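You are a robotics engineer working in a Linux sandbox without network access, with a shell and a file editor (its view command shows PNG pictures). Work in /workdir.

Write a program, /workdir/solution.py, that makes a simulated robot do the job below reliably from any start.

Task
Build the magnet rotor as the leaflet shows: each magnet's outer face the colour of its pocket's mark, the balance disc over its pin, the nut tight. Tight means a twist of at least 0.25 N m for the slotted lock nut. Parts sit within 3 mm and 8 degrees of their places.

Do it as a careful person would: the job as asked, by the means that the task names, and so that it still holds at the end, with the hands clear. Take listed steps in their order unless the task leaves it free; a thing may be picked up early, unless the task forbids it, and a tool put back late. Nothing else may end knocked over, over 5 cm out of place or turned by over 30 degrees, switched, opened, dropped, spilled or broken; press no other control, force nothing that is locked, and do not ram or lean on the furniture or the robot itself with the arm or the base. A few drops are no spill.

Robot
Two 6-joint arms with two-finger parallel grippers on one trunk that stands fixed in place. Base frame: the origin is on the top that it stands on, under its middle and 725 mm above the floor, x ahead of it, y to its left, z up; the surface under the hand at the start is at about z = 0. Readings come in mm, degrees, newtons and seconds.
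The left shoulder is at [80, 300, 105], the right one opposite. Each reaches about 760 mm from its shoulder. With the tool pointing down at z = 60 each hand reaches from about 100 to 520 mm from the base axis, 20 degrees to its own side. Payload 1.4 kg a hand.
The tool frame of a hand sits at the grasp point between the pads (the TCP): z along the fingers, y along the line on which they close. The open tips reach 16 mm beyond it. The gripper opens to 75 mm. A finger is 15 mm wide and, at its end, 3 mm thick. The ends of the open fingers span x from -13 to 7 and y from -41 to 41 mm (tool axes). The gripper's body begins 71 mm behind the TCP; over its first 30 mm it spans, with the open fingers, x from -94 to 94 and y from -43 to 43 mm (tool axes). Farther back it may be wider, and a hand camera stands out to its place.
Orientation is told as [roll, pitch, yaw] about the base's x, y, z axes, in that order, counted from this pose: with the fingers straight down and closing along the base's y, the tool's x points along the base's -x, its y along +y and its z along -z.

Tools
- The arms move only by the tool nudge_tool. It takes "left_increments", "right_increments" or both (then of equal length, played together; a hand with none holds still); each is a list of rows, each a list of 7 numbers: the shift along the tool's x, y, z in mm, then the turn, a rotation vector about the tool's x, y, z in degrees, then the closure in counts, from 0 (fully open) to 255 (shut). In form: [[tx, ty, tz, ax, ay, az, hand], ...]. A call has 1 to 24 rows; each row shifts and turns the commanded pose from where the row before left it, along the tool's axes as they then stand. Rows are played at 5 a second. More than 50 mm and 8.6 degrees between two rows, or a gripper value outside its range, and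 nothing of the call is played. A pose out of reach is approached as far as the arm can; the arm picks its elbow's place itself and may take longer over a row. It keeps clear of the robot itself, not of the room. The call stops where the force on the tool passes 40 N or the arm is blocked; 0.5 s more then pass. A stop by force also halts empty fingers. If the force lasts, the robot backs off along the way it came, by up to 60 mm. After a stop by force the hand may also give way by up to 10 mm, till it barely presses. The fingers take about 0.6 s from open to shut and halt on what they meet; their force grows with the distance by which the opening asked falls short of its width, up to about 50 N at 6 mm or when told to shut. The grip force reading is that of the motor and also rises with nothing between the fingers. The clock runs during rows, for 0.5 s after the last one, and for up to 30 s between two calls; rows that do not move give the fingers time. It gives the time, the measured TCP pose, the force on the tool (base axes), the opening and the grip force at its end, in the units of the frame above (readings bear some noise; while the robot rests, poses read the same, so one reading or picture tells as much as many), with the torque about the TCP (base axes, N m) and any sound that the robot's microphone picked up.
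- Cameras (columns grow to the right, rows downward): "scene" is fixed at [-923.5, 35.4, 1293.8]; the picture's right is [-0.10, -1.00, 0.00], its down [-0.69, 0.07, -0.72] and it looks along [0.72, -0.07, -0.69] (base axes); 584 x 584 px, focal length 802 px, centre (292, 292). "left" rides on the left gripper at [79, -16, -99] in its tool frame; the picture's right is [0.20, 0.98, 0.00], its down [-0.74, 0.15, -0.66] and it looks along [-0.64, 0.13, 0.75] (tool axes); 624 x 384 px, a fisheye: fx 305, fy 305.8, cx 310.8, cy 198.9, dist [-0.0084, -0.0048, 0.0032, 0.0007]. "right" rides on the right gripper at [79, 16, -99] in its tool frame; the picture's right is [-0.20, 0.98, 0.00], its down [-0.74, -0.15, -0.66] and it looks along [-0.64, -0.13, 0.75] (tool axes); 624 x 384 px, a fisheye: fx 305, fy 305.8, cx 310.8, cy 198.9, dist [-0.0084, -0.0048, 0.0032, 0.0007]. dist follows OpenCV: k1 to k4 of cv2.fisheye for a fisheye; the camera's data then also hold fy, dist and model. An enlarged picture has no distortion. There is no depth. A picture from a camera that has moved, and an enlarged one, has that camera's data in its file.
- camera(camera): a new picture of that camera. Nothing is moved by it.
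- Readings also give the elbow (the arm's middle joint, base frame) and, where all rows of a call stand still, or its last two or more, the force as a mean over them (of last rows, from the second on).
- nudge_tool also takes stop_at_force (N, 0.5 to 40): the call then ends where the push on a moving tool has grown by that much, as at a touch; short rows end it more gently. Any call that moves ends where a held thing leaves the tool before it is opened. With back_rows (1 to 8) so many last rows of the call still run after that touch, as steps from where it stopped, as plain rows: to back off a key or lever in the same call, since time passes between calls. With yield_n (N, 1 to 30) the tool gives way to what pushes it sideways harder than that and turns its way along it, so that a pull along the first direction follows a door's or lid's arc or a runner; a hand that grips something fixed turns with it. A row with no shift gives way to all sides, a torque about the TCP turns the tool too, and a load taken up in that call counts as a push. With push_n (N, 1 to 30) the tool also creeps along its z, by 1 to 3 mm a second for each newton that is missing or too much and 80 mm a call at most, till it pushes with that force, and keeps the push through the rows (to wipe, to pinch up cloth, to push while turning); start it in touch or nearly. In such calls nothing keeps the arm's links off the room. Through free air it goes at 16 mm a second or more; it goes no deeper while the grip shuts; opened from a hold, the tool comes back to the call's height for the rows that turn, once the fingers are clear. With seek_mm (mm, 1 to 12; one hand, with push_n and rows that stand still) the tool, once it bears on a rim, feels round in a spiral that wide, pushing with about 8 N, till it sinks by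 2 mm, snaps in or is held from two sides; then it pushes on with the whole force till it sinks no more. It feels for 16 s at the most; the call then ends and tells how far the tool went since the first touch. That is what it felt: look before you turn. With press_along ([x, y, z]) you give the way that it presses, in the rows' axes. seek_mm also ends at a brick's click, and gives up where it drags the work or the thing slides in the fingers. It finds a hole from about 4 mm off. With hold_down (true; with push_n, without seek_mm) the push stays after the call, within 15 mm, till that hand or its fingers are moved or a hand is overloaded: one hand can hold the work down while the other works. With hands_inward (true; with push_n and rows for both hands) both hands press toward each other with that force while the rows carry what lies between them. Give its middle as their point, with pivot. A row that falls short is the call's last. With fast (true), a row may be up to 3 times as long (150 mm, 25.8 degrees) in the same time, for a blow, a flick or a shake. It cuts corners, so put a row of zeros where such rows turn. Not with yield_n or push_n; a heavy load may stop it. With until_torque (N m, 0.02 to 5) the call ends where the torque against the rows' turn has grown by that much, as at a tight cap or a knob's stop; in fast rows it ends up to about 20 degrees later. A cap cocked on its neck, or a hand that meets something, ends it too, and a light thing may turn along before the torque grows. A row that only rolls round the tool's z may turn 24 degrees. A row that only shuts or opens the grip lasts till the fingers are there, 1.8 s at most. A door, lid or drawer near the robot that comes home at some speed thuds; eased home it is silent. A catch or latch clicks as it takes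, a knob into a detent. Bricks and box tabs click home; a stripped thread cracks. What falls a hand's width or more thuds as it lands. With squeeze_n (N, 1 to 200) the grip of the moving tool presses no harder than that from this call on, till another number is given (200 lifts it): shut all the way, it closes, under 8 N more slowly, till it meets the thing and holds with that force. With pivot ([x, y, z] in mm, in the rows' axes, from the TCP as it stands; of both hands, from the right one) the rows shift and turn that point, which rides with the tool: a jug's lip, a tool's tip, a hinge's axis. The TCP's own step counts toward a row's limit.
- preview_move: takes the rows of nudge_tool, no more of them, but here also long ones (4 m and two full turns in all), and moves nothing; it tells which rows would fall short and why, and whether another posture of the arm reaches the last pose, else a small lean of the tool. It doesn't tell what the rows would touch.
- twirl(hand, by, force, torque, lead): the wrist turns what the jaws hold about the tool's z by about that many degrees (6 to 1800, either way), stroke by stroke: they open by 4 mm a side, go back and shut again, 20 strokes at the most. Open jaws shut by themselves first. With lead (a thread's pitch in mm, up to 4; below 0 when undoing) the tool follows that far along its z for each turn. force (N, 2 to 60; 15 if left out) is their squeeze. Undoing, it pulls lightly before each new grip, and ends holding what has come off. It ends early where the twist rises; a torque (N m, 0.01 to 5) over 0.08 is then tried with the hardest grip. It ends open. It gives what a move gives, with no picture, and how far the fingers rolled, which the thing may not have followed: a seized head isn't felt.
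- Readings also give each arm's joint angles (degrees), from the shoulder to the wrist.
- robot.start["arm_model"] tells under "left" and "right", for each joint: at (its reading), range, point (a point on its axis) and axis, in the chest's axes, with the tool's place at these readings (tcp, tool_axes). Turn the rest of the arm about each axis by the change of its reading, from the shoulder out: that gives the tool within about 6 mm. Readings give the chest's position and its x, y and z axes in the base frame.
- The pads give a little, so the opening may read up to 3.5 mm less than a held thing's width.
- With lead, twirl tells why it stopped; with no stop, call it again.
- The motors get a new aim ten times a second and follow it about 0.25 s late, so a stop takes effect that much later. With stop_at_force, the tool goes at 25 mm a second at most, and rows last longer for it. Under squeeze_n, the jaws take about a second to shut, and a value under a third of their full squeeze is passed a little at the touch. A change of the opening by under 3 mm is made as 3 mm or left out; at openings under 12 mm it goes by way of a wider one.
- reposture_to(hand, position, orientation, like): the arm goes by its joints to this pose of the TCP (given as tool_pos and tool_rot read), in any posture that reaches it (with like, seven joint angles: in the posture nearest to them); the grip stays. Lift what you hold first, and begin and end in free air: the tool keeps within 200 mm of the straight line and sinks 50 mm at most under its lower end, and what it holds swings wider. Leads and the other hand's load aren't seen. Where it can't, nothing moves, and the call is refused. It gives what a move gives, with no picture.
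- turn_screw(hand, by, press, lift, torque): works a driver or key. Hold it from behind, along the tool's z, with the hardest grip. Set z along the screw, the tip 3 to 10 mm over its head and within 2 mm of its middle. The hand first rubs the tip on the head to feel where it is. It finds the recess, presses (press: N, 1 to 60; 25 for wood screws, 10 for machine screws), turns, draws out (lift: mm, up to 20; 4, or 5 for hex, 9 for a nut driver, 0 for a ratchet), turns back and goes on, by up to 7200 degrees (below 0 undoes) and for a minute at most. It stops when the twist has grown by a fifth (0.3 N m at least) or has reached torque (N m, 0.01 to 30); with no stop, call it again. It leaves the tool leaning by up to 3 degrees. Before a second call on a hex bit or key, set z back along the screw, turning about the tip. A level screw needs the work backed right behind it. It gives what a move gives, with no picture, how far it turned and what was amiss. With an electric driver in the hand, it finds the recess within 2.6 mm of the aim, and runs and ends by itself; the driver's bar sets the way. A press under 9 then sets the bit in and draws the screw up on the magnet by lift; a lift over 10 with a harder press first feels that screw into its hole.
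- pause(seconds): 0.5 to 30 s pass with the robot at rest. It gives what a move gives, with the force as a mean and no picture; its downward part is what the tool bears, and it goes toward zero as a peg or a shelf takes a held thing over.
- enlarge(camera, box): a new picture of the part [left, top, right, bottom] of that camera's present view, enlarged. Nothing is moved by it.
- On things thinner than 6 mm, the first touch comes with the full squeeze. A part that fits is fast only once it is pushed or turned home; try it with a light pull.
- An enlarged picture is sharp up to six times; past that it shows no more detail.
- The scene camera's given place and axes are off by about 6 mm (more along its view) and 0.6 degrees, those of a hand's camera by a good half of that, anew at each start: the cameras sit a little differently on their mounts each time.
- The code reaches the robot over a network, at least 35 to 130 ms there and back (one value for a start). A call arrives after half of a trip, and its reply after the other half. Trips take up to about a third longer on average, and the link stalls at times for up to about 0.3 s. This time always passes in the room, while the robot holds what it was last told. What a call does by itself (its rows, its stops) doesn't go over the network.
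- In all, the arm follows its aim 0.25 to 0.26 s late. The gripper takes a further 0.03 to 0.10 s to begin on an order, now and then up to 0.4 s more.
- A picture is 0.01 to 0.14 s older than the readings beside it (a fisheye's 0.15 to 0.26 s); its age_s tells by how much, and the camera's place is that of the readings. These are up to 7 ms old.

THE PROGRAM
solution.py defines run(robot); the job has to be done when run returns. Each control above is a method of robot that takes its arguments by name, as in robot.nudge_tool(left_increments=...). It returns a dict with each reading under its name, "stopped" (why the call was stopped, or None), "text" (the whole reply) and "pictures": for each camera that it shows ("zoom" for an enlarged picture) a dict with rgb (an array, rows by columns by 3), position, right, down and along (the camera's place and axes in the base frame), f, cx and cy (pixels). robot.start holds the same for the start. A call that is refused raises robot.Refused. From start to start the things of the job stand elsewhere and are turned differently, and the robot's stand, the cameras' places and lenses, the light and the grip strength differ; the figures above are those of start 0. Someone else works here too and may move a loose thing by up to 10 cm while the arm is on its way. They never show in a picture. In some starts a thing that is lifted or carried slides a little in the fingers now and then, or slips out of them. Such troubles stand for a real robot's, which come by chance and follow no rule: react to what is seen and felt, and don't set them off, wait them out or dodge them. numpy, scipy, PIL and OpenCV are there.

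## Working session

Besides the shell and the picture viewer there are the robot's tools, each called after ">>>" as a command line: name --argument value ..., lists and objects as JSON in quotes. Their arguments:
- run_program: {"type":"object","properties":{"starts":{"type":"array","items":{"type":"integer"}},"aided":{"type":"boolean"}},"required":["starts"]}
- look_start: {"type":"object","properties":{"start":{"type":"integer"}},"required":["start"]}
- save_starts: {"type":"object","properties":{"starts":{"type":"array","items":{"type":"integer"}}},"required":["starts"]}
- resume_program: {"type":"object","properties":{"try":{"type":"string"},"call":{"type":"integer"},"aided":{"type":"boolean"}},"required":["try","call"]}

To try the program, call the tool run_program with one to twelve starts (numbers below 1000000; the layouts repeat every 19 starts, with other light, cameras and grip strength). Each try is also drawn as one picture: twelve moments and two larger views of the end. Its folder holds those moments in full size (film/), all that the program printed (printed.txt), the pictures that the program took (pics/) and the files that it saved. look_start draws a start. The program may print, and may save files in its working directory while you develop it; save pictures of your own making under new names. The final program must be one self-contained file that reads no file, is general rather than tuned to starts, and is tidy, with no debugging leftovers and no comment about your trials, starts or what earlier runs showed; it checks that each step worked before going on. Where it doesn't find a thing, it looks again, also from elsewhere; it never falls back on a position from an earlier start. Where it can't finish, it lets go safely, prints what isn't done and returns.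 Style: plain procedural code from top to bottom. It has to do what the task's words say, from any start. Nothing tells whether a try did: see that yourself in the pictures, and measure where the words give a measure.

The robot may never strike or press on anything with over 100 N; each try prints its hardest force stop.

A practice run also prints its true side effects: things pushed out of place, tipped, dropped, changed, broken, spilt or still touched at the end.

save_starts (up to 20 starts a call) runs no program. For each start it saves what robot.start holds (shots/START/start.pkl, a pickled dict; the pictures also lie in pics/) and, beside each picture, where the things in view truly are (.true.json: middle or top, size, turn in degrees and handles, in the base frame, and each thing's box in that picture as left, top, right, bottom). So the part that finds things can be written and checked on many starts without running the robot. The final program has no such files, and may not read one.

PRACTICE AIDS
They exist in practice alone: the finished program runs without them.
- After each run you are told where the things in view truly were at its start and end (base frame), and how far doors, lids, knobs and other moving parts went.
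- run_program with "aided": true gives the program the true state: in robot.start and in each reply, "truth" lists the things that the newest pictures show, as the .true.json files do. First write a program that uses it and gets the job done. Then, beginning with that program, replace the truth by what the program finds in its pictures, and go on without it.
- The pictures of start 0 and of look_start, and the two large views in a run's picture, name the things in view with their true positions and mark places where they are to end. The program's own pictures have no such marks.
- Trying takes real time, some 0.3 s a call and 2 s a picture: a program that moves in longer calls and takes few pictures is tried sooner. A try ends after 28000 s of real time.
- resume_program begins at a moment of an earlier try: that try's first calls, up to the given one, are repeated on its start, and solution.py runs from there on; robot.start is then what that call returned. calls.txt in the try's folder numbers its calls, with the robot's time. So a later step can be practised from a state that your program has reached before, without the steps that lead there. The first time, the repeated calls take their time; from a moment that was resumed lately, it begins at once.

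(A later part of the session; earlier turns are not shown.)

```bash
cd /workdir && cat parts/p6_handling.py
```

```text
# ---------------------------------------------------------------- planning grips

GRIP_POINT = (MAGNET[2] - 7) * UP
LYING = [turn(1, 90), turn(1, -90), turn(0, 90), turn(0, -90)]


def grasp_of(kind, yaw, lean):
    """A way to grip a thing from above: the tool's pose in the thing's frame, the width gripped and the opening."""
    R = leaning(yaw, lean)
    if kind is BAR:
        pose, width = frame(GRIP_POINT, R) @ frame((1, 0, -8)), MAGNET[0 if yaw % 180 else 1]
    else:
        floor, width = (PLATE_TOP, 42.0) if kind is DISC else (0.0, 38.0)
        pose = frame((0, 0, 0), R) @ frame((-0.75, 0, -10))
        pose = raised(pose, floor + 2 - carry(pose, TIP_CORNERS)[:, 2].min())
    return Record(pose=pose, width=width, opening=width + 14, lean=lean)


def shallow_grasp(point, R):
    """A way to grip a fallen magnet at a point, with the fingertips stopping short of the side that it lies on."""
    pose, down = frame(point, R) @ frame((1, 0, -8)), np.sign(R[:, 2]) * (abs(R[:, 2]) > 0.6)
    beyond = (down * (carry(pose, TIP_CORNERS) - BAR.middle)).max(0) + 0.8 - MAGNET / 2
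    width = round(abs(R[:, 1]) @ MAGNET)
    return Record(pose=shifted(pose, -down * beyond.clip(0)), width=width, opening=width + 14)


def grasps_of(thing):
    """A magnet that is out of its slot may also be taken by its end or its middle from any side."""
    if thing.kind is not BAR:
        return [grasp_of(thing.kind, yaw, lean) for yaw in range(0, 360, 10) for lean in range(-20, 51, 5)]
    grasps = [grasp_of(BAR, yaw, lean) for yaw in range(0, 360, 90) for lean in range(-40, 51, 5)]
    if thing.holder is None:
        grasps += [shallow_grasp(GRIP_POINT, leaning(yaw, side * lean))
                   for yaw in range(0, 360, 90) for side in (-1, 1) for lean in (40, 45, 50, 60, 75, 90, 105, 120)]
        grasps += [shallow_grasp(BAR.middle, R @ leaning(yaw, lean))
                   for R in (np.eye(3), turn(2, 90), turn(0, 90)) for yaw in (0, 180) for lean in range(0, 360, 15)]
    return grasps


def on_rim(thing):
    return thing.kind is NUT and thing.pose[2, 2] < 0.7


def hooks_of(thing):
    """Ways to set the shut fingertips on a magnet, behind the nut on its rim, or else into the bore.

    A magnet follows by friction and is pressed on; so are leaning fingers in a bore, or they would ride up.
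    """
    kind, R, hooks = thing.kind, thing.pose[:3, :3], []
    for yaw, lean, roll in itertools.product(range(0, 360, 15), range(0, 51, 5), range(0, 360, 45)):
        if kind is BAR:
            tip, press = kind.middle + R[2] * (MAGNET / 2 / (abs(R[2]) + 1e-9)).min(), 7
        elif on_rim(thing):
            tip, press = kind.middle + 9 * R[2] - 22 * UP, 0
        else:
            tip, press = 2 * kind.middle - 7 * UP, lean / 4
        pose = frame(tip, R.T @ leaning(yaw, lean) @ turn(2, roll)) @ frame((-0.75, 0, -16))
        hooks.append(Record(pose=pose, opening=0.0, press=press))
    return hooks


def ease(cell, grasps, T, rise, spare=None):
    """For each arm and each grasp, how easily a thing is gripped at T and lifted; zero if it can't be."""
    poses, openings = T @ np.array([grasp.pose for grasp in grasps]), np.array([grasp.opening for grasp in grasps])
    tilts = np.degrees(np.arccos(np.clip(-poses[:, 2, 2], -1, 1)))
    room = np.zeros((2, len(grasps)))
    for (side, arm), opening in itertools.product(enumerate(cell.arms), set(openings)):
        tried = (openings == opening) & (tilts < 56)
        room[side, tried] = comfort(cell, arm, poses[tried], opening, rise, spare)
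    return np.where(room > 1, room.clip(max=15) + 16 - 0.3 * tilts, 0)


def frames_of(thing):
    """A lying magnet may be taken by either end, and a nut on its rim from either side."""
    return either_way(thing.kind, thing.pose) if thing.kind is not DISC and thing.pose[2, 2] < 0.7 else [thing.pose]


def ease_on_bench(cell, grasps, thing, T):
    """The same on the bench, where a grip counts for less if it has been tried in vain or gives no view."""
    score, poses = ease(cell, grasps, T, HOVER, thing), T @ np.array([grasp.pose for grasp in grasps])
    for side, arm in enumerate(cell.arms):
        eyes = (raised(poses, HOVER) @ arm.mount)[:, :3, 3]
        doubts = 1.5 * ~in_sight(eyes, carry(T, thing.kind.middle), [] if thing.holder else screens(cell, thing), 3)
        for old in arm.tried:
            doubts += norm((poses - old) * [1, 1, 1, 0.02], axis=(1, 2)) < 0.7
        score[side] = score[side].clip(max=32 / (1 + 2.5 * doubts))
    return score


def ease_of_taking(cell, grasps, thing):
    return np.max([ease_on_bench(cell, grasps, thing, T) for T in frames_of(thing)], axis=0)


def ease_of_giving(cell, grasps, thing, place):
    """The same for a place on the core, where the hand's camera must also have a fair view of the work."""
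    rise = (30 if thing.kind is BAR else SHAFT_TOP + 20) - place[2, 3]
    score, mouth = ease(cell, grasps, cell.core.pose @ place, rise, thing), raised(place, -place[2, 3])
    for side, arm in enumerate(cell.arms):
        eyes = (mouth @ np.array([grasp.pose for grasp in grasps]) @ arm.mount)[:, :3, 3]
        slant = np.degrees(np.arctan2(norm(eyes[:, :2] - mouth[:2, 3], axis=1), eyes[:, 2]))
        score[side, (slant > 72) | (slant < 36) & (thing.kind is DISC)] = 0
        if thing.kind is BAR:
            hidden = ~in_sight(eyes, mouth[:3, 3], [drum(11, 0, SHAFT_TOP, 8)], 6)
            score[side] = np.where(hidden | (slant > 62), np.minimum(score[side], 8 + score[side] / 30), score[side])
    return score


def best_of(cell, scores):
    """The place of the best score; after setbacks chance has a say, so that another way gets tried."""
    scores = np.where(scores > 0, scores + cell.chance.uniform(0, 3 * cell.setbacks, scores.shape), 0)
    return np.unravel_index(scores.argmax(), scores.shape)


def elbow_room(cell, thing, spots):
    """How far each spot on the bench is from the robot and from all that is known but this thing."""
    blocks = [[*row[:6], -50, 900] for arm in cell.arms for row in obstacles(cell, arm, thing) if row[6] < 0]
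    return gaps(spots + 400 * UP, blocks)


def bare_spots(cell, thing, near, margin):
    """Spots on the bench with room for a thing and a margin round it, nearest first."""
    need = thing.kind.radius + margin
    spots = BENCH[::9, ::9][cell.room[::9, ::9] > need]
    spots = spots[(elbow_room(cell, thing, spots) > need) & (spots[:, 0] > 120)]
    return sorted(spots, key=lambda spot: apart(spot, near))[:60]


def stages(cell, thing):
    """Poses on the bare bench in which a thing can be set down, those on its way to the core first."""
    sides = [np.eye(3)] + [max(LYING, key=lambda R: R[2] @ thing.pose[2, :3])] * (thing.kind is BAR)
    spots = bare_spots(cell, thing, (thing.pose + cell.core.pose) / 2, 25)
    spots = spots[:6] + spots[6 + cell.setbacks % 4::4]
    return [resting(thing.kind, spot, turn(2, yaw) @ R) for spot in spots for R in sides for yaw in range(0, 360, 45)]


def choose_stage(cell, thing, grasps, take, give):
    """The arm's side, the grasp and the pose on the bench by which a thing gets to the core in few and easy grips.

    It is reckoned backwards from the grips that can give it to the core. None if there is no way.
    """
    poses = stages(cell, thing) if take.any() else []
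    if not poses:
        return None
    there, scores = np.array([ease(cell, grasps, T, HOVER, thing) for T in poses]), []
    bonus = np.minimum(take, there) / 20 + np.linspace(2, 0, len(poses))[:, None, None]
    for worth in (1, 0.6, 0.4):
        onward = np.minimum(there, np.minimum(there, give).max((1, 2), keepdims=True))
        scores.append(worth * (np.minimum(take, onward) + bonus) * (np.minimum(take, onward) > 0))
        give = onward.max(0)
    _, number, side, index = best_of(cell, np.array(scores))
    say('stage', poses[number][:3, 3], poses[number][2, :3], np.max(scores, axis=(1, 2, 3)))
    return (side, grasps[index], poses[number]) if np.any(scores) else None


def best_stroke(cell, thing, low, high):
    """The arm, the grasp and the range of its yaw for turning a thing on the shaft, between two heights."""
    yaws, strokes, scores = np.arange(0, 720, 5), [], []
    for arm, lean in itertools.product(cell.arms, range(0, 41, 5)):
        grasp = grasp_of(thing.kind, 0, lean)
        poses = cell.core.pose @ frame(low * UP, turn(2, yaws)) @ grasp.pose
        fit = comfort(cell, arm, poses, grasp.opening, high - low, thing) > 6
        for first, beyond in np.flatnonzero(np.diff(np.r_[0, fit, 0])).reshape(-1, 2):
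            strokes.append(Record(arm=arm, grasp=grasp, low=yaws[first], high=yaws[beyond - 1]))
            scores.append((min(yaws[beyond - 1] - yaws[first], 200) - lean) / 5)
    if max(scores, default=0) < 5:
        raise Trouble(f"no arm can turn the {thing.kind.name}")
    return strokes[best_of(cell, np.array(scores))[0]]


# ---------------------------------------------------------------- handling

def sight(cell, arm, thing):
    """The pose of a thing on the bench as seen from where the arm is; if it isn't there, it counts as missing."""
    base = thing.holder or thing
    T = measure(cell, arm, base)
    T = measure(cell, arm, base, 35) if T is None else T
    if T is None:
        mislay(cell, base, base.pose)
        raise Trouble(f"the {base.kind.name} is not where it was")
    T = read_details(cell, base, T)
    if thing not in cell.things:
        raise Trouble("the magnet is not in its slot")
    return T if base is thing else T @ thing.slot


def sight_core(cell, arm):
    core = measure(cell, arm, cell.core)
    core = measure(cell, arm, cell.core, 30) if core is None else core
    if core is None:
        raise Trouble("the core is out of sight")
    return core


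def sight_on_shaft(cell, arm, thing):
    """The core's pose, with the slot of a thing on its shaft measured anew."""
    core = sight_core(cell, arm)
    if not measure_on_shaft(cell, thing, core):
        mislay(cell, thing, thing.pose)
        raise Trouble(f"the {thing.kind.name} does not show on the shaft")
    return core


def shut_on(cell, arm, goal, grasp, name):
    """Go to a pose and shut the fingers there on a thing. Returns by how much the pose was missed."""
    glide(cell, arm, goal, rest=1)
    settle(cell, arm, goal, 1.2)
    off = step_between(goal, tool(arm))
    if norm(off[:3]) < 4:
        set_opening(cell, arm, 0)
    say('grip', off, 'width', arm.width)
    if not -3.5 < arm.width - grasp.width < 1.5:
        set_opening(cell, arm, grasp.opening)
        raise Trouble(f"the fingers did not close on the {name}")
    return off


def grip(cell, arm, thing, grasp, T):
    """Come down on a thing at T and take hold of it."""
    float_to(cell, arm, raised(T @ grasp.pose, 22))
    off = shut_on(cell, arm, T @ grasp.pose, grasp, thing.kind.name)
    arm.load, arm.load_seen, arm.grasp, arm.bare_sag = thing, False, grasp, arm.sag.copy()
    arm.hold = arm.gripped = frame(-off[:3] * [0.5, 0, 0.7]) @ inv(grasp.pose)
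    thing.holder, thing.sighting, thing.handled = None, None, True


def approach(cell, arm, thing, grasp):
    """Bring the hand over a thing, ready for this grasp. Returns the thing's pose as seen from there."""
    planned = thing.pose
    arm.tried.append(planned @ grasp.pose)
    travel(cell, arm, joints_for(arm, raised(planned @ grasp.pose, HOVER)), grasp.opening)
    T = sight(cell, arm, thing)
    if apart(T, planned) > 20 or norm(step_between(planned, T)[3:]) > 12:
        raise Trouble(f"the {thing.kind.name} lies otherwise than thought")
    return T


def pick(cell, side, thing, grasp):
    """Pick a thing up from the bench or from its holder, and lift it. Returns the arm."""
    arm = cell.arms[side]
    thing.pose = max(frames_of(thing), key=lambda T: ease_on_bench(cell, [grasp], thing, T)[side, 0])
    say('pick', thing.kind.name, arm.name, thing.pose[:3, 3], 'tilt', angle_between(thing.pose[:3, :3] @ grasp.pose[:3, 2], -UP), 'lean', vars(grasp).get('lean'), grasp.pose[:3, 2:].T, 'width', grasp.width)
    T = approach(cell, arm, thing, grasp)
    grip(cell, arm, thing, grasp, T)
    float_to(cell, arm, raised(T @ grasp.pose, HOVER), 8)
    return arm


def drag(cell, thing, shift, end):
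    """Hook a thing and move the hand so far along the bench, which should leave the thing in the end pose.

    Tells whether an arm could do that.
    """
    hooks, way = hooks_of(thing), np.linspace(np.zeros(3), shift * [1, 1, 0], 13)
    scores = np.min([ease_on_bench(cell, hooks, thing, shifted(thing.pose, step)) for step in way[::4]], axis=0)
    if not scores.any():
        return False
    side, index = best_of(cell, scores)
    arm, hook = cell.arms[side], hooks[index]
    say('rake', arm.name, thing.pose[:3, 3], way[-1], scores.max(), thing.pose[:3, :3] @ hook.pose[:3, 2], _true(thing.kind.name, thing.pose[:3, 3]))
    park(cell, arm)
    hooked = approach(cell, arm, thing, hook) @ hook.pose
    thing.pose, thing.sighting, thing.handled = end, None, True
    float_to(cell, arm, raised(hooked, 20))
    glide(cell, arm, raised(hooked, -hook.press), 5, rest=1)
    say('hooked', tool(arm)[:3, 3] - hooked[:3, 3])
    swing(cell, arm, [joints_for(arm, shifted(hooked, step - hook.press * UP)) for step in way], 8, rest=1)
    say('dragged', tool(arm)[:3, 3] - hooked[:3, 3] - way[-1])
    float_to(cell, arm, raised(shifted(hooked, way[-1]), HOVER))
    say('raked', end[:3, 3], _true(thing.kind.name, end[:3, 3]))
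    sight(cell, arm, thing)
    return True


def topple(cell, nut, frames):
    """Push the nut over from its rim along the z axis of one of these frames. Tells whether it was."""
    ways = [(T, carry(T, 32 * UP) * [1, 1, 0]) for T in frames]
    for nut.pose, spot in sorted(ways, key=lambda way: -elbow_room(cell, nut, way[1])):
        if drag(cell, nut, 32 * nut.pose[:3, 2], flat(spot)):
            return True
    return False


def rake(cell, thing):
    """Slide a thing that no grip gets away from where it lies to a better place. Tells whether it was."""
    grasps, middle = grasps_of(thing), carry(thing.pose, thing.kind.middle)
    for spot in bare_spots(cell, thing, middle, 12) if thing.holder is None else []:
        end = shifted(thing.pose, (spot - middle) * [1, 1, 0])
        room = elbow_room(cell, thing, np.linspace(middle, spot, 13))
        if room.min() >= min(room[0], thing.kind.radius) and ease(cell, grasps, end, HOVER, thing).max() > 18:
            if drag(cell, thing, spot - middle, end):
                return True
    return False


def load_offset(arm, T):
    return step_between(T, tool(arm) @ arm.hold)


def on_shaft(cell, T):
    return apart(T, cell.core.pose) < 9 and T[2, 3] < CORE_TOP + SHAFT_TOP - 2


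def let_go(cell, arm, rise):
    """Take the pressure off, open the fingers and draw the hand up."""
    glide(cell, arm, tool(arm))
    thing, arm.load, arm.sag = arm.load, None, arm.bare_sag
    thing.pose = tool(arm) @ arm.hold
    if on_shaft(cell, thing.pose):
        thing.holder, thing.slot = cell.core, inv(cell.core.pose) @ thing.pose
    set_opening(cell, arm, arm.grasp.width + 9)
    glide(cell, arm, raised(tool(arm), rise), rest=2)


def put_down(cell, arm, T):
    """Set the load on the bench."""
    thing = arm.load
    travel(cell, arm, joints_for(arm, raised(T @ inv(arm.hold), 35)))
    measure_load(cell, arm, close_up(cell, arm, carry(tool(arm) @ arm.hold, thing.kind.hull), 14))
    float_to(cell, arm, raised(T @ inv(arm.hold), 14), 8)
    glide(cell, arm, raised(T @ inv(arm.hold), -8), 2.5, rest=1)
    say('put down', load_offset(arm, T), _seen(arm, T))
    let_go(cell, arm, HOVER)
    thing.pose = shifted(T, (thing.pose - T)[:3, 3] * [1, 1, 0])


def fetch(cell, thing, places, costs=0, ease_at=ease_of_giving):
    """Get a thing into a hand that can take it to one of these places. Returns the arm and the place.

    Where no single grip will do, the thing is set down on the bench and gripped anew.
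    """
    for _ in range(6):
        grasps = grasps_of(thing)
        take = ease_of_taking(cell, grasps, thing)
        take *= thing.kind is BAR or take.max() > 9
        give = np.array([ease_at(cell, grasps, thing, place) for place in places])
        direct = np.minimum(take, give)
        say('fetch', take.max(), give.max(), direct.max())
        if direct.max() > 7:
            number, side, index = best_of(cell, np.where(direct > 7, direct + 20 - np.reshape(costs, (-1, 1, 1)), 0))
            return pick(cell, side, thing, grasps[index]), places[number]
        plan = choose_stage(cell, thing, grasps, take, (give * (give > 7)).max(0))
        if plan is not None:
            side, grasp, stage = plan
            put_down(cell, pick(cell, side, thing, grasp), stage)
        elif not (topple(cell, thing, frames_of(thing)) if on_rim(thing) else rake(cell, thing)):
            mislay(cell, thing.holder or thing, (thing.holder or thing).pose)
            raise Trouble(f"no arm can handle the {thing.kind.name} where it is")
    raise Trouble(f"no grip takes the {thing.kind.name} to its place")


def line_up(cell, arm, place, tolerance):
    """Bring the load by sight to a place in the core's frame. Returns the core's pose as last seen."""
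    for _ in range(4):
        core = sight_core(cell, arm)
        off, goal = load_offset(arm, core @ place), core @ place @ inv(arm.hold)
        say('line up', off, step_between(arm.gripped, arm.hold), _seen(arm, place))
        if not within_reach(cell, arm, goal) or arm.load.kind is BAR and not arm.load_seen:
            raise Trouble(f"the {arm.load.kind.name} sits badly in the fingers")
        if norm(off[:2]) < tolerance and abs(off[2]) < 2.5 and norm(off[3:]) < 2:
            break
        if norm(off[:3]) > 3:
            float_to(cell, arm, goal, 6)
        settle(cell, arm, goal, 0.7 * tolerance, arm.hold[:3, 3])
    return core


def give_way(arm, q, force):
    """Degrees by which the soft joints yield to a force on the load."""
    T = links(arm, q + 0.01 * np.vstack([np.zeros(6), np.eye(6)]))[2] @ arm.hold
    levers = (T[1:, :3, 3] - T[0, :3, 3]) / np.radians(0.01) / 1000
    return np.degrees(levers @ force / STIFFNESS)


def skid_of(arm):
    """How far the load would skid along a rim for each millimetre that the hand is pressed down on it."""
    q = joints(arm, arm.reading)
    way = ((links(arm, q + give_way(arm, q, UP))[2] - links(arm, q)[2]) @ arm.hold)[:3, 3]
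    return way / way[2] * [1, 1, 0]


def feel_round(cell, arm, T):
    """Press the load lightly on a rim and lead it in a spiral round the tool pose T."""
    spiral = np.tile(ring(1, 0, 8), (3, 1)) * np.linspace(2.7, 8, 24)[:, None]
    q = joints_for(arm, np.array([T, *(shifted(T, step) for step in spiral), T]))
    swing(cell, arm, q + give_way(arm, q[0], -2.5 * UP), 30)


def enter(cell, arm, mouth, above, tolerance):
    """Take the load to a mouth, given in the core's frame, and lower it in; where it lands on the rim, feel round."""
    travel(cell, arm, joints_for(arm, cell.core.pose @ raised(mouth, above) @ inv(arm.hold)))
    for attempt in range(6):
        aim = -1.4 * skid_of(arm) @ (cell.core.pose @ mouth)[:3, :3]
        aim += cell.chance.normal(0, 0.3 * attempt, 3) * [1, 1, 0]
        goal = line_up(cell, arm, mouth @ frame(aim + 3.5 * UP), tolerance) @ mouth
        glide(cell, arm, goal @ frame(aim - 7 * UP) @ inv(arm.hold), 3.5, rest=1)
        say('enter', attempt, aim, load_offset(arm, goal))
        if load_offset(arm, goal)[2] > -3.5:
            feel_round(cell, arm, goal @ inv(arm.hold))
            say('  felt', load_offset(arm, goal))
        if load_offset(arm, goal)[2] < -2:
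            glide(cell, arm, goal @ frame(-12 * UP) @ inv(arm.hold), 3.5, rest=1)
        core = sight_core(cell, arm)
        off = load_offset(arm, core @ mouth)
        say('  seen', off, _seen(arm, mouth))
        astray = norm((step_pose(off) @ frame(-off[2] * UP))[:2, 3])
        if off[2] < -6 and astray < 4 and (arm.load_seen or attempt > 1):
            return core
        glide(cell, arm, raised(tool(arm), 4 - off[2]), 4, rest=1)
    raise Trouble(f"the {arm.load.kind.name} does not go in")


def hand_yaw(stroke, axis):
    middle = (stroke.low + stroke.high) / 2
    return middle + wrap(heading((inv(axis) @ tool(stroke.arm))[:3, 1]) - 90 - middle)


def stroke_pose(stroke, axis, yaw, height=0.0):
    return axis @ flat(height * UP, yaw) @ stroke.grasp.pose


def sweep(cell, stroke, axis, yaw, lead=0.0, pace=8.0):
    """Take the hand round the shaft from where it is to this yaw, sinking by the lead for each turn."""
    start = hand_yaw(stroke, axis)
    corners = [joints_for(stroke.arm, stroke_pose(stroke, axis, angle, lead * (angle - stroke.high) / 360))
               for angle in np.linspace(start, yaw, 2 + int(abs(yaw - start) / 7))[1:]]
    swing(cell, stroke.arm, corners, 30.0, pace, rest=2)


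def free_hands(cell):
    """Draw back from whatever is near, and set down what is held."""
    for arm in cell.arms:
        if arm.load is not None and on_shaft(cell, tool(arm) @ arm.hold):
            let_go(cell, arm, 0)
        rises = [rise for rise in (15, 30, 45, 60) if slack(arm, raised(tool(arm), rise)) > 0]
        if rises and tool(arm)[2, 3] < CORE_TOP + SHAFT_TOP + 30:
            glide(cell, arm, raised(tool(arm), max(rises)), rest=1)
        if arm.load is not None:
            thing = arm.load
            thing.pose = tool(arm) @ arm.hold
            take = np.array([[20.0 * (other is arm)] for other in cell.arms])
            plan = choose_stage(cell, thing, [Record(pose=inv(arm.hold), opening=arm.grasp.opening)], take, take)
            if plan is None:
                raise Trouble(f"there is no place to set the {thing.kind.name} down")
            put_down(cell, arm, plan[2])
            mislay(cell, thing, thing.pose)
```

```bash
cd /workdir && cat parts/p1_geom.py parts/p2_motion.py
```

```text
"""Builds the magnet rotor: red-marked pockets, blue-marked pockets, balance disc, lock nut.

Lengths are in mm and angles in degrees. A pose is a 4 x 4 matrix in the base frame.
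The arms' readings are only roughly true, so every part is measured with the hand's own
camera, by fitting its edges, right before it is gripped or set down.
"""
import itertools

import cv2
import numpy as np
from numpy.linalg import inv, norm
from scipy.optimize import least_squares, linear_sum_assignment
from scipy.spatial import ConvexHull
from scipy.spatial.transform import Rotation

# The robot.
DOWN = np.diag([-1.0, 1.0, -1.0])            # tool axes with the fingers straight down
SHOULDER = np.array([20.0, 0.0, 105.0])      # from the foot of an arm
UPPER_ARM = np.array([0.0, 0.0, 264.0])
FOREARM = np.array([245.0, 0.0, 60.0])
WRIST_DROP = np.array([0.0, 0.0, -74.0])
WRIST = np.array([-44.0, 0.0, -166.3])       # where the last two axes meet, in the tool frame
LOW = np.array([-140.0, -86.0, 16.0, -87.0, -85.0, -116.0])
HIGH = np.array([140.0, 116.0, 172.0, 87.0, 85.0, 116.0])
FRICTION = np.array([0.2, 0.5, 0.65, 0.5, 0.65, 0.35])   # degrees by which a joint trails its command
STIFFNESS = np.array([80.0, 80.0, 80.0, 10.0, 10.0, 10.0])   # N m to the radian
ROW_GRAIN = np.repeat([0.1, 0.01], 3)        # the robot takes a row's shift and turn no finer than this
TUCKED = np.array([0.0, -35.0, 100.0, 82.0, 0.0, 0.0])
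PARKED = np.array([0.0, -25.0, 75.0, 84.0, 0.0, 0.0])    # the hand is above everything
OPEN = 75.0
HOVER = 45.0
TIP_CORNERS = np.array([[6.5, 0.0, 16.0], [-5.0, 0.0, 16.0]])
FINGER = [(5, 1.5, 14, 2), (-3.5, 1.5, 14, 2), (4, 2.3, 5, 3.5), (-10, 2.3, 5, 3.5), (2.5, 3.5, -7, 5),
          (-19, 3.5, -7, 5), (0, 7, -22, 8), (-15, 7, -22, 8), (-29, 7, -22, 8), (-4, 12, -40, 13),
          (-24, 12, -40, 13), (-46, 10, -40, 13), (-6, 15, -58, 18), (-35, 15, -58, 18), (-62, 10, -55, 16),
          (-85, 10, -55, 16)]                # spheres: x, distance outside the pad, z, radius
PALM = [[-22, -24, -82, 24], [-22, 24, -82, 24], [-74, -24, -82, 24], [-74, 24, -82, 24], [-44, 0, -120, 42]]
LINK_RADIUS = 48.0
SHOULDER_RADIUS = 56.0
# The room kept round the trunk and round an arm's foot: half sizes, corner radius, bottom and top.
TRUNK = [(0, 0, 58, -50, 55), (0, 0, 46, -50, 900)]
FOOT = [(0, 75, 43, -50, 58), (0, 0, 67, -50, 135), (0, 0, 55, -50, 250)]

# The parts. Each has its frame in the middle of its underside, the core in that of its top face.
CORE_TOP = 99.0
SHAFT_TOP = 52.0                             # above the core's top, as are the next three
NUT_CATCH = 24.0                             # where the thread takes hold of the nut
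PIN_TOP = 10.0
HUB_TOP = 18.0
POCKET_RADIUS = 44.0
PIN_RADIUS = 29.0
MAGNET = np.array([8.0, 26.0, 45.0])         # the red face looks along +x
HOLDER_TOP = 19.0
SLOT_FLOOR = 4.5
PLATE_TOP = 5.0
NUT_HEIGHT = 13.0
PITCH = 1.5
FIRM_TWIST = 0.35                            # N m: the 0.25 asked for, and what the joints' friction may add
RELEASE_DEPTH = 22.0                         # from this deep in its pocket a magnet slides home


class Record:
    """A plain bundle of named values."""

    def __init__(self, **values):
        vars(self).update(values)


class Trouble(Exception):
    """An attempt that has failed."""


# ---------------------------------------------------------------- geometry

def turn(axis, degrees):
    """Rotation matrices about x, y or z (axis 0, 1 or 2)."""
    angle = np.radians(degrees)
    i, j = (axis + 1) % 3, (axis + 2) % 3
    R = np.zeros(np.shape(angle) + (3, 3))
    R[..., axis, axis] = 1
    R[..., i, i] = R[..., j, j] = np.cos(angle)
    R[..., j, i] = np.sin(angle)
    R[..., i, j] = -np.sin(angle)
    return R


def frame(position=(0, 0, 0), R=np.eye(3)):
    T = np.zeros(np.shape(R)[:-2] + (4, 4))
    T[..., :3, :3], T[..., :3, 3], T[..., 3, 3] = R, position, 1
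    return T


def flat(position, yaw=0.0):
    return frame(position, turn(2, yaw))


def carry(T, points):
    return np.asarray(points) @ T[:3, :3].T + T[:3, 3]


def shifted(T, by):
    return frame(T[..., :3, 3] + by, T[..., :3, :3])


def raised(T, height):
    return shifted(T, [0, 0, height])


def spun(T, point, yaw):
    """T turned about the upright through one of its points."""
    pivot = carry(T, point)
    return flat(pivot, yaw) @ frame(-pivot) @ T


def step_pose(step):
    """The pose for a shift and a rotation vector, six numbers in all; or many such."""
    return frame(step[..., :3], Rotation.from_rotvec(step[..., 3:], degrees=True).as_matrix())


def step_between(A, B):
    """The shift and the rotation vector that lead from A to B, in A's axes."""
    D = inv(A) @ B
    return np.r_[D[:3, 3], Rotation.from_matrix(D[:3, :3]).as_rotvec(degrees=True)]


def blend(A, B, share):
    return A @ step_pose(share * step_between(A, B))


def heading(vector):
    return np.degrees(np.arctan2(vector[1], vector[0]))


def wrap(degrees):
    return (degrees + 180) % 360 - 180


def apart(a, b):
    """Distance on the bench between two points or poses."""
    a, b = (p[:2, 3] if np.ndim(p) == 2 else np.asarray(p)[:2] for p in (a, b))
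    return norm(a - b)


def ring(radius, z, count, start=0.0):
    angle = np.radians(start + np.arange(count) * 360 / count)
    return np.column_stack([radius * np.cos(angle), radius * np.sin(angle), np.full(count, float(z))])


def leaning(yaw, lean):
    """Tool axes with the fingers pointing down and, by the lean, towards the yaw."""
    return turn(2, yaw) @ turn(1, -lean) @ DOWN


# ---------------------------------------------------------------- kinematics

def links(arm, q):
    """Elbow, end of the forearm and tool pose for one set of joint angles or for many."""
    q = np.moveaxis(np.asarray(q, float), -1, 0)
    slew = turn(2, q[0])
    pitch = slew @ turn(1, q[1] + q[2] + q[3] - 180)
    elbow = arm.foot + slew @ SHOULDER + slew @ turn(1, q[1]) @ UPPER_ARM
    forearm_end = elbow + slew @ turn(1, q[1] + q[2] - 90) @ FOREARM
    R = pitch @ turn(0, q[4]) @ turn(2, q[5]) @ DOWN
    return elbow, forearm_end, frame(forearm_end + pitch @ WRIST_DROP - R @ WRIST, R)


def joints(arm, T):
    """Joint angles for one tool pose or for many; out of reach the elbow comes out straight."""
    wrist = T[..., :3, 3] + T[..., :3, :3] @ WRIST - arm.foot
    slew = np.arctan2(wrist[..., 1], wrist[..., 0])
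    M = turn(2, -np.degrees(slew)) @ T[..., :3, :3] @ DOWN
    pitch = np.arctan2(M[..., 0, 2], M[..., 2, 2])
    out = np.hypot(wrist[..., 0], wrist[..., 1]) - SHOULDER[0] - WRIST_DROP[2] * np.sin(pitch)
    up = wrist[..., 2] - SHOULDER[2] - WRIST_DROP[2] * np.cos(pitch)
    a, b, span = norm(UPPER_ARM), norm(FOREARM), np.hypot(out, up)
    shoulder = np.arctan2(out, up) - np.arccos(np.clip((span**2 + a**2 - b**2) / (2 * span * a), -1, 1))
    elbow = np.arccos(np.clip((span**2 - a**2 - b**2) / (2 * a * b), -1, 1)) + np.arctan2(FOREARM[2], FOREARM[0])
    return np.degrees(np.stack([slew, shoulder, elbow, pitch + np.pi - shoulder - elbow,
                                -np.arcsin(np.clip(M[..., 1, 2], -1, 1)),
                                np.arctan2(M[..., 1, 0], M[..., 1, 1])], -1))


def true_pose(arm, q, errors=None):
    """Where the tool truly is at these readings of the joints."""
    errors = arm.errors if errors is None else errors
    return links(arm, q + errors[:6])[2] @ frame(errors[6:])


def joints_for(arm, T):
    """The readings of the joints at which the tool truly is at T."""
    return joints(arm, T @ frame(-arm.errors[6:])) - arm.errors[:6]


def tool(arm):
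    return true_pose(arm, joints(arm, arm.reading))


def slack(arm, poses):
    """Degrees left to the nearest joint limit; below zero where a pose is out of reach."""
    T = np.asarray(poses) @ frame(-arm.errors[6:])
    q = joints(arm, T)
    read = q - arm.errors[:6]
    bend = (np.minimum(q, read)[..., 2] - 24) / 3
    return np.minimum(np.minimum(read - LOW, HIGH - read).min(-1), bend)


# ---------------------------------------------------------------- clearance

def hand_spheres(arm, opening):
    """Spheres that fill the hand, as x, y, z and radius in the tool frame."""
    fingers = [[x, side * (opening / 2 + out), z, radius] for x, out, z, radius in FINGER for side in (-1, 1)]
    camera = [[79, arm.mount[1, 3], -99, 18], [45, 0.7 * arm.mount[1, 3], -105, 12], [15, 0, -110, 14]]
    return np.array(fingers + camera + PALM, float)


def link_spheres(arm, q):
    """Centres of spheres of LINK_RADIUS along the links, and the tool poses."""
    elbow, forearm_end, T = links(arm, q)
    shoulder = arm.foot + turn(2, q[..., 0]) @ SHOULDER
    wrist = T[..., :3, 3] + T[..., :3, :3] @ WRIST
    outward = (turn(2, q[..., 0]) @ turn(1, q[..., 1:4].sum(-1) - 180))[..., 0]
    centres = [shoulder + s * (elbow - shoulder) for s in (0.4, 0.7, 1.0)]
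    centres += [elbow + s * (forearm_end - elbow) for s in (0.25, 0.5, 0.75, 1.0)]
    return np.stack(centres + [wrist, wrist + 60 * outward], -2), T


def blocks_of(thing):
    """Upright rounded boxes round a thing: x, y, yaw, half sizes, corner radius, bottom, top."""
    T = thing.pose
    if T[2, 2] < 0.98:
        top = carry(T, thing.kind.hull)[:, 2].max()
        return [[*carry(T, thing.kind.middle)[:2], 0, 0, 0, thing.kind.radius, -50, top]]
    return [[*carry(T, [x, y, 0])[:2], heading(T[:3, 0]), half_x, half_y, radius, -50, T[2, 3] + top]
            for x, y, half_x, half_y, radius, top in thing.kind.blocks]


def obstacles(cell, arm, spare):
    """Blocks round all that an arm may hit; the other arm is parked whenever this one moves."""
    other = cell.arms[arm is cell.arms[0]]
    centres, T = link_spheres(other, other.parked)
    spheres = [(centre, LINK_RADIUS) for centre in centres]
    spheres += [(centre, 70) for centre in carry(T, [[-20, 0, -30], [-50, 0, -90], [50, 0, -99]])]
    rows = [[x, y, 0, 0, 0, radius, z - radius, z + radius] for (x, y, z), radius in spheres]
    rows += [[0, 0, 0, *size] for size in TRUNK] + [[*other.foot[:2], 0, *size] for size in FOOT]
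    for thing in cell.things + cell.scenery:
        if thing is not spare and thing is not arm.load:
            rows += blocks_of(thing)
    return rows


def gaps(points, blocks):
    """Distance from each point to the nearest block or to the bench."""
    x, y, z = np.moveaxis(np.asarray(points, np.float32), -1, 0)
    least = z.copy()
    for bx, by, yaw, half_x, half_y, radius, bottom, top in np.array(blocks, np.float32):
        cos, sin = np.cos(np.radians(yaw)), np.sin(np.radians(yaw))
        u, v = abs((x - bx) * cos + (y - by) * sin) - half_x, abs((y - by) * cos - (x - bx) * sin) - half_y
        side = np.hypot(u.clip(0), v.clip(0)) + np.maximum(u, v).clip(max=0) - radius
        level = np.maximum(z - top, bottom - z)
        least = np.minimum(least, np.hypot(side.clip(0), level.clip(0)) + np.maximum(side, level).clip(max=0))
    return least


def clearance(cell, arm, q, opening, spare=None, fine=False):
    """The smallest gap round the arm at each set of true joint angles.

    Fine work brings the fingertips close to things on purpose, so there their gaps count for more.
    """
    blocks = obstacles(cell, arm, spare)
    centres, T = link_spheres(arm, q)
    spheres = hand_spheres(arm, opening)
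    if arm.load is not None and not fine:
        points = carry(arm.hold, arm.load.kind.hull)
        spheres = np.vstack([spheres, np.column_stack([points, np.zeros(len(points))])])
    points = np.einsum("nij,sj->nsi", T[:, :3, :3], spheres[:, :3]) + T[:, None, :3, 3]
    shoulder = arm.foot + turn(2, q[:, :1]) @ SHOULDER
    hand = np.minimum(gaps(points, blocks + [[*arm.foot[:2], 0, *size] for size in FOOT]),
                      norm(points - shoulder, axis=2) - SHOULDER_RADIUS) - spheres[:, 3]
    if fine:
        hand *= np.clip(25 / spheres[:, 3], 1, 10)
    return np.minimum(hand.min(1), gaps(centres, blocks).min(1) - LINK_RADIUS)


def comfort(cell, arm, poses, opening, rise=0.0, spare=None):
    """How easily the arm works at each tool pose and above it; below zero where it cannot."""
    score = np.minimum(4 * np.minimum(slack(arm, poses), slack(arm, raised(poses, rise))) - 8, 25)
    for height in {0.0, rise}:
        fit = score > 0
        if fit.any():
            q = joints(arm, raised(poses[fit], height))
            score[fit] = np.minimum(score[fit], clearance(cell, arm, q, opening, spare, fine=True))
    return score


def within_reach(cell, arm, T):
    q = joints(arm, T[None])
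    return slack(arm, T) > 0 and clearance(cell, arm, q, arm.width, fine=True)[0] > -2


# ---------------------------------------------------------------- moving

def listen(cell, reply):
    for arm in cell.arms:
        roll, pitch, yaw = reply[arm.name + "_tool_rot"]
        arm.reading = frame(reply[arm.name + "_tool_pos"], turn(2, yaw) @ turn(1, pitch) @ turn(0, roll) @ DOWN)
        arm.width = reply[arm.name + "_width"]
        arm.moment = np.array(reply[arm.name + "_moment"])


def play(cell, arm, path, rest=0, **options):
    """Command these sets of joint readings, one a row. Tells whether the arm got through them."""
    poses = list(links(arm, np.reshape(path, (-1, 6)))[2])
    poses += [poses[-1] if poses else arm.command] * rest
    closure = int(round(255 * (1 - arm.opening / OPEN)))
    for first in range(0, len(poses), 24):
        rows, command = [], arm.command
        for T in poses[first:first + 24]:
            step = (step_between(command, T) / ROW_GRAIN).round() * ROW_GRAIN
            rows.append([*step.tolist(), closure])
            command = command @ step_pose(step)
        reply = cell.robot.nudge_tool(**{arm.name + "_increments": rows}, **options)
        listen(cell, reply)
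        cut_short = bool(reply["stopped"]) or "out of reach" in reply["text"]
        arm.command = arm.reading if cut_short else command
        if arm.load is not None and arm.width < arm.grasp.width - 5:
            lose_load(cell, arm)
        if cut_short:
            return False
    return True


def lose_load(cell, arm):
    thing, arm.load, arm.sag = arm.load, None, arm.bare_sag
    mislay(cell, thing, tool(arm) @ arm.hold)
    raise Trouble(f"the {thing.kind.name} slipped out of the fingers")


def mislay(cell, thing, T):
    """Put a thing, last known to be near T, on the list of those to look for."""
    cell.things = [other for other in cell.things if thing not in (other, other.holder)]
    thing.pose, thing.holder, thing.sighting = T, None, None
    cell.missing.append(thing)


def paced(arm, corners, millimetres, degrees):
    """Joint angles along the straight lines between these, spaced by the tool's travel."""
    path = []
    for a, b in zip(corners, corners[1:]):
        T = links(arm, np.linspace(a, b, 13))[2]
        steps = np.array([step_between(A, B) for A, B in zip(T, T[1:])])
        count = 12 * max(norm(steps[:, :3], axis=1).max() / millimetres, norm(steps[:, 3:], axis=1).max() / degrees)
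        path += list(np.linspace(a, b, int(np.ceil(count)) + 1)[1:])
    return np.reshape(path, (-1, 6))


def swing(cell, arm, corners, millimetres=35.0, degrees=8.0, rest=1, **options):
    """Move by the joints through these readings."""
    aims, last = [joints(arm, arm.command)], joints(arm, arm.reading)
    for q in corners:
        lag = np.where(abs(q - last) > 0.15, FRICTION * np.sign(q - last), arm.lag)
        if (lag != arm.lag).any():
            aims.append(last + arm.sag + lag + 0.1 * (q - last))
        aims.append(q + arm.sag + lag)
        last, arm.lag = q, lag
    return play(cell, arm, paced(arm, np.clip(aims, LOW, HIGH), millimetres, degrees), rest, **options)


def glide(cell, arm, T, millimetres=10.0, rest=0, **options):
    """Move straight to a true tool pose."""
    start = tool(arm)
    shares = np.linspace(0, 1, 2 + int(norm(T[:3, 3] - start[:3, 3]) / 25))[1:]
    return swing(cell, arm, [joints_for(arm, blend(start, T, s)) for s in shares], millimetres, 5.0, rest, **options)


def float_to(cell, arm, T, millimetres=10.0):
    """Glide through free air, learn from the miss how the arm sags, and make up for it."""
    goal = joints_for(arm, T)
    for _ in range(3):
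        moving = abs(goal - joints(arm, arm.reading)) > 0.6
        through = glide(cell, arm, T, millimetres, rest=1)
        short = goal - joints(arm, arm.reading)
        say('float', step_between(T, tool(arm)), short * 10, moving * 1)
        if not through or apart(T, tool(arm)) < 2.5 and abs(T[2, 3] - tool(arm)[2, 3]) < 2.5:
            return
        arm.sag += 0.8 * short.clip(-2.5, 2.5) * moving


def settle(cell, arm, T, tolerance, point=(0, 0, 0), tries=6):
    """Work against the joints' friction until a point of the tool frame lies where it would at T."""
    goal = joints_for(arm, T)
    for _ in range(tries):
        miss = (carry(T, point) - carry(tool(arm), point)) * [1, 1, 0.7]
        if norm(miss) < tolerance and norm(step_between(tool(arm), T)[3:]) < 1.5:
            return True
        short = goal - joints(arm, arm.reading)
        pull = np.sign(short) * (joints(arm, arm.command) - joints(arm, arm.reading) - arm.sag)
        pull = np.where(abs(short) > 0.1, np.clip(pull, 0.6 * FRICTION, 3 * FRICTION), pull)
        arm.lag = np.sign(short) * pull
        play(cell, arm, paced(arm, [joints(arm, arm.command), goal + arm.sag + arm.lag], 20, 7), rest=1)
    return False


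def rated_way(cell, arm, corners):
    """A way through these joint readings, with its smallest gap and a cost for all that it passes closely.

    The wrist must also stay off the upright through the arm's foot, where the robot would lose its way.
    """
    path = np.vstack([np.linspace(a, b, 2 + int(abs(b - a).max())) for a, b in zip(corners, corners[1:])])
    wrist = links(arm, path * [0, 1, 1, 1, 1, 1])[2] @ np.r_[WRIST, 1]
    gap = np.minimum(clearance(cell, arm, path + arm.errors[:6], arm.opening), wrist[:, 0] - arm.foot[0] - 55)
    return Record(corners=corners, least=gap.min(), tight=(gap < 25).sum(), cost=((25 - gap).clip(0)**3).sum())


def route(cell, arm, goal):
    """Joint readings through which the arm gets to the goal: as low a way as stays well clear.

    Where no plain arch will do, the corners of the best one are shifted by trial and error.
    """
    start, ways = joints(arm, arm.reading), []
    wanted = min(25.0, clearance(cell, arm, np.array([start, goal]) + arm.errors[:6], arm.opening).min() - 1)
    for shares in sorted(itertools.product((0, 0.08, 0.2, 0.4, 0.7, 1), repeat=2), key=sum):
        arch = [q + share * np.r_[0, (PARKED - q)[1:5], 0] for q, share in zip((start, goal), shares)]
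        ways.append(rated_way(cell, arm, [start, *arch, goal]))
        if ways[-1].least >= wanted and ways[-1].tight <= 8:
            return ways[-1].corners[1:]
    best = min(ways, key=lambda way: way.cost)
    for scatter in (3, 6, 12) * 100:
        if best.least < min(wanted, 15):
            arch = cell.chance.normal(best.corners[1:3], scatter).clip(LOW + [3, 3, 14, 3, 3, 3], HIGH - 3)
            best = min(best, rated_way(cell, arm, [start, *arch, goal]), key=lambda way: way.cost)
    if best.least < min(wanted, 5):
        raise Trouble(f"the {arm.name} arm finds no clear way")
    return best.corners[1:]


def travel(cell, arm, goal, opening=None):
    """Go through free air to these joint readings, and learn by how much the arm sags there."""
    if goal is not arm.parked:
        park(cell, cell.arms[arm is cell.arms[0]])
    arm.opening = arm.opening if opening is None else opening
    for _ in range(2):
        through = swing(cell, arm, route(cell, arm, goal), 35.0 if arm.load is None else 28.0, rest=2)
        trail = joints(arm, arm.command) - joints(arm, arm.reading) - arm.sag
        say('travel', arm.name, goal, trail / FRICTION, arm.sag * 10)
        if not through or abs(trail).max() > 8:
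            arm.command = arm.reading
            raise Trouble(f"the {arm.name} arm was stopped on its way")
        arm.lag = np.where(abs(trail) > 0.5 * FRICTION, FRICTION * np.sign(trail), arm.lag)
        excess = trail - trail.clip(-1.3 * FRICTION, 1.3 * FRICTION)
        arm.sag += excess
        if abs(excess).max() < 1:
            return


def set_opening(cell, arm, opening, **options):
    arm.opening = min(opening, OPEN)
    play(cell, arm, [], rest=3, **options)


def park(cell, arm):
    if abs(joints(arm, arm.reading) - arm.parked).max() > 5:
        travel(cell, arm, arm.parked)
```

```bash
cd /workdir && grep -n "ring(" parts/*.py | cut -c1-140; grep -E "enter|felt|  seen|SETBACK|line up" runs/042_start302/dev.txt | awk 'NR>0' | cut -c1-190 | sed -n 1,200p | grep -n -B28 -A3 "does not go in" | head -60
```

```text
parts/p1_geom.py:144:def ring(radius, z, count, start=0.0):
parts/p3_models.py:29:    out, up = ring(1, 0, count), np.tile(UP, (count, 1))
parts/p3_models.py:31:    return np.hstack([ring(radius, z, count), np.cross(up, out), *sides, np.tile(colour, (count, 1))])
parts/p3_models.py:60:    return np.vstack([ring(radius, bottom, count), ring(radius, top, count)])
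parts/p3_models.py:170:CORE = kind_of("rotor core", core_edges, np.vstack([drum(55, -18, 0), ring(10, SHAFT_TOP, 6)]),
parts/p3_models.py:176:DISC = kind_of("balance disc", disc_edges, np.vstack([drum(50, 0, PLATE_TOP, 16), ring(21, HUB_TOP, 12)]),
parts/p4_vision.py:53:    points = np.vstack([points + margin * step for step in ring(1, 0, 8)])
parts/p4_vision.py:242:    points = np.vstack([ring(radius, z, 8) for radius in (1.2, 2.5) for z in np.arange(1, PIN_TOP + 1, 1.5)])
parts/p4_vision.py:261:    spots = np.vstack([ring(radius, PLATE_TOP, 12) for radius in (2, 4, 6)]) + [PIN_RADIUS, 0, 0]
parts/p4_vision.py:274:    return heading(weights @ ring(1, 0, len(angles)))
parts/p5_search.py:35:    return np.vstack([ring(radius, 0, 80) for radius in radii])
parts/p6_handling.py:385:    spiral = np.tile(ring(1, 0, 8), (3, 1)) * np.linspace(2.7, 8, 24)[:, None]
19-[163 258]   felt [ 7.8  4.5 -1.8  0.7 -1.6 -0.3]
20-[164 258]   seen [ 7.   5.9 -0.9  0.8 -1.3 -0.6] []
21-[166 260] line up [ 7.6  5.6  2.5  0.8 -1.4 -0.6] [ 0.3  0.4  0.3  0.1 -0.3 -0.2] []
22-[174 268] line up [ 1.2 -0.4  0.3 -0.1 -0.3  0. ] [ 0.3  0.4  0.3  0.1 -0.3 -0.2] []
23-[181 274] line up [ 0.  -0.9  1.6 -0.  -0.1  0.1] [ 0.3  0.4  0.4  0.1 -0.3 -0.2] []
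24-[188 281] line up [ 0.9 -0.9  3.4 -0.2  0.3  0.2] [ 0.3  0.4  0.4  0.1 -0.3 -0.2] []
25-[198 293] enter 2 [0.1 0.1 0. ] [-0.1  0.  -1.9 -0.2  0.6 -0.1]
26-[200 302]   felt [ 7.4  4.8 -1.   0.6 -1.5 -0.3]
27-[201 302]   seen [ 6.4  6.4 -0.9  0.6 -1.2 -0.6] []
28-[203 305] line up [ 6.4  5.3 -0.3  0.9 -1.6 -0.8] [ 0.2  0.4  0.3  0.1 -0.3 -0.2] []
29-[211 312] line up [-1.6 -0.2  3.3 -0.1  0.4  0.2] [ 0.2  0.4  0.3  0.1 -0.3 -0.2] []
30-[221 322] line up [ 0.9  1.4 -0.8  0.4 -0.1 -0.2] [ 0.3  0.4  0.4  0.2 -0.3 -0.2] []
31-[228 329] line up [ 1.5 -0.7  0.7 -0.1 -0.3  0.1] [ 0.3  0.4  0.4  0.2 -0.3 -0.2] []
32-[234 336] enter 3 [1.1 1.  0. ] [-0.5 -0.  -3.1 -0.2  0.6  0.1]
33-[236 345]   felt [ 7.2  6.5 -1.   0.8 -1.3 -0.6]
34-[237 345]   seen [ 6.6  8.2 -0.8  1.  -1.1 -1. ] []
35-[239 348] line up [ 5.4 10.   4.6  1.  -1.1 -1. ] [ 0.2  0.4  0.3  0.2 -0.3 -0.2] []
36-[247 355] line up [ 1.6 -1.3 -2.5 -0.1 -0.4  0.3] [ 0.2  0.4  0.4  0.2 -0.2 -0.2] []
37-[255 363] line up [-0.3  0.8 -1.5  0.  -0.1 -0.2] [ 0.3  0.4  0.3  0.2 -0.3 -0.2] []
38-[262 369] line up [ 0.5  1.3  0.5  0.1 -0.1  0. ] [ 0.3  0.4  0.3  0.2 -0.3 -0.2] []
39-[269 378] enter 4 [ 1.8 -1.3  0. ] [ 0.7 -1.5 -1.3 -0.1  0.8  0.1]
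40-[271 387]   felt [ 6.5  4.6 -1.7  0.5 -1.2 -0.3]
41-[272 387]   seen [ 5.3  6.7 -0.9  0.5 -0.8 -0.7] []
42-[274 389] line up [ 5.1  6.9  0.3  0.7 -1.2 -0.9] [ 0.2  0.4  0.3  0.2 -0.3 -0.2] []
43-[283 398] line up [-0.4 -0.2  1.6  0.1 -0.1  0.2] [ 0.3  0.4  0.4  0.2 -0.3 -0.2] []
44-[284 401] enter 5 [1.3 0.3 0. ] [-0.6 -0.4 -2.2 -0.2  0.7 -0. ]
45-[286 411]   felt [ 8.1  5.5 -1.1  0.7 -1.4 -0.1]
46-[287 411]   seen [ 7.7  6.6 -0.9  0.8 -1.3 -0.3] []
47:[288 413] SETBACK the magnet does not go in
48-[320 485] line up [ 1.4 -0.3 21.9 -0.7 -0.3  0.2] [ 0.   0.1 -0.1  0.1  0.2  0.5] []
49-[330 495] line up [-0.4 -1.3 -1.3 -0.4 -0.2  0.2] [ 0.2 -0.1 -0.2 -0.   0.   0.5] []
50-[337 501] line up [-0.5 -0.5 -0.7 -0.1  0.1  0.2] [ 0.1 -0.  -0.2  0.1  0.1  0.5] []
```

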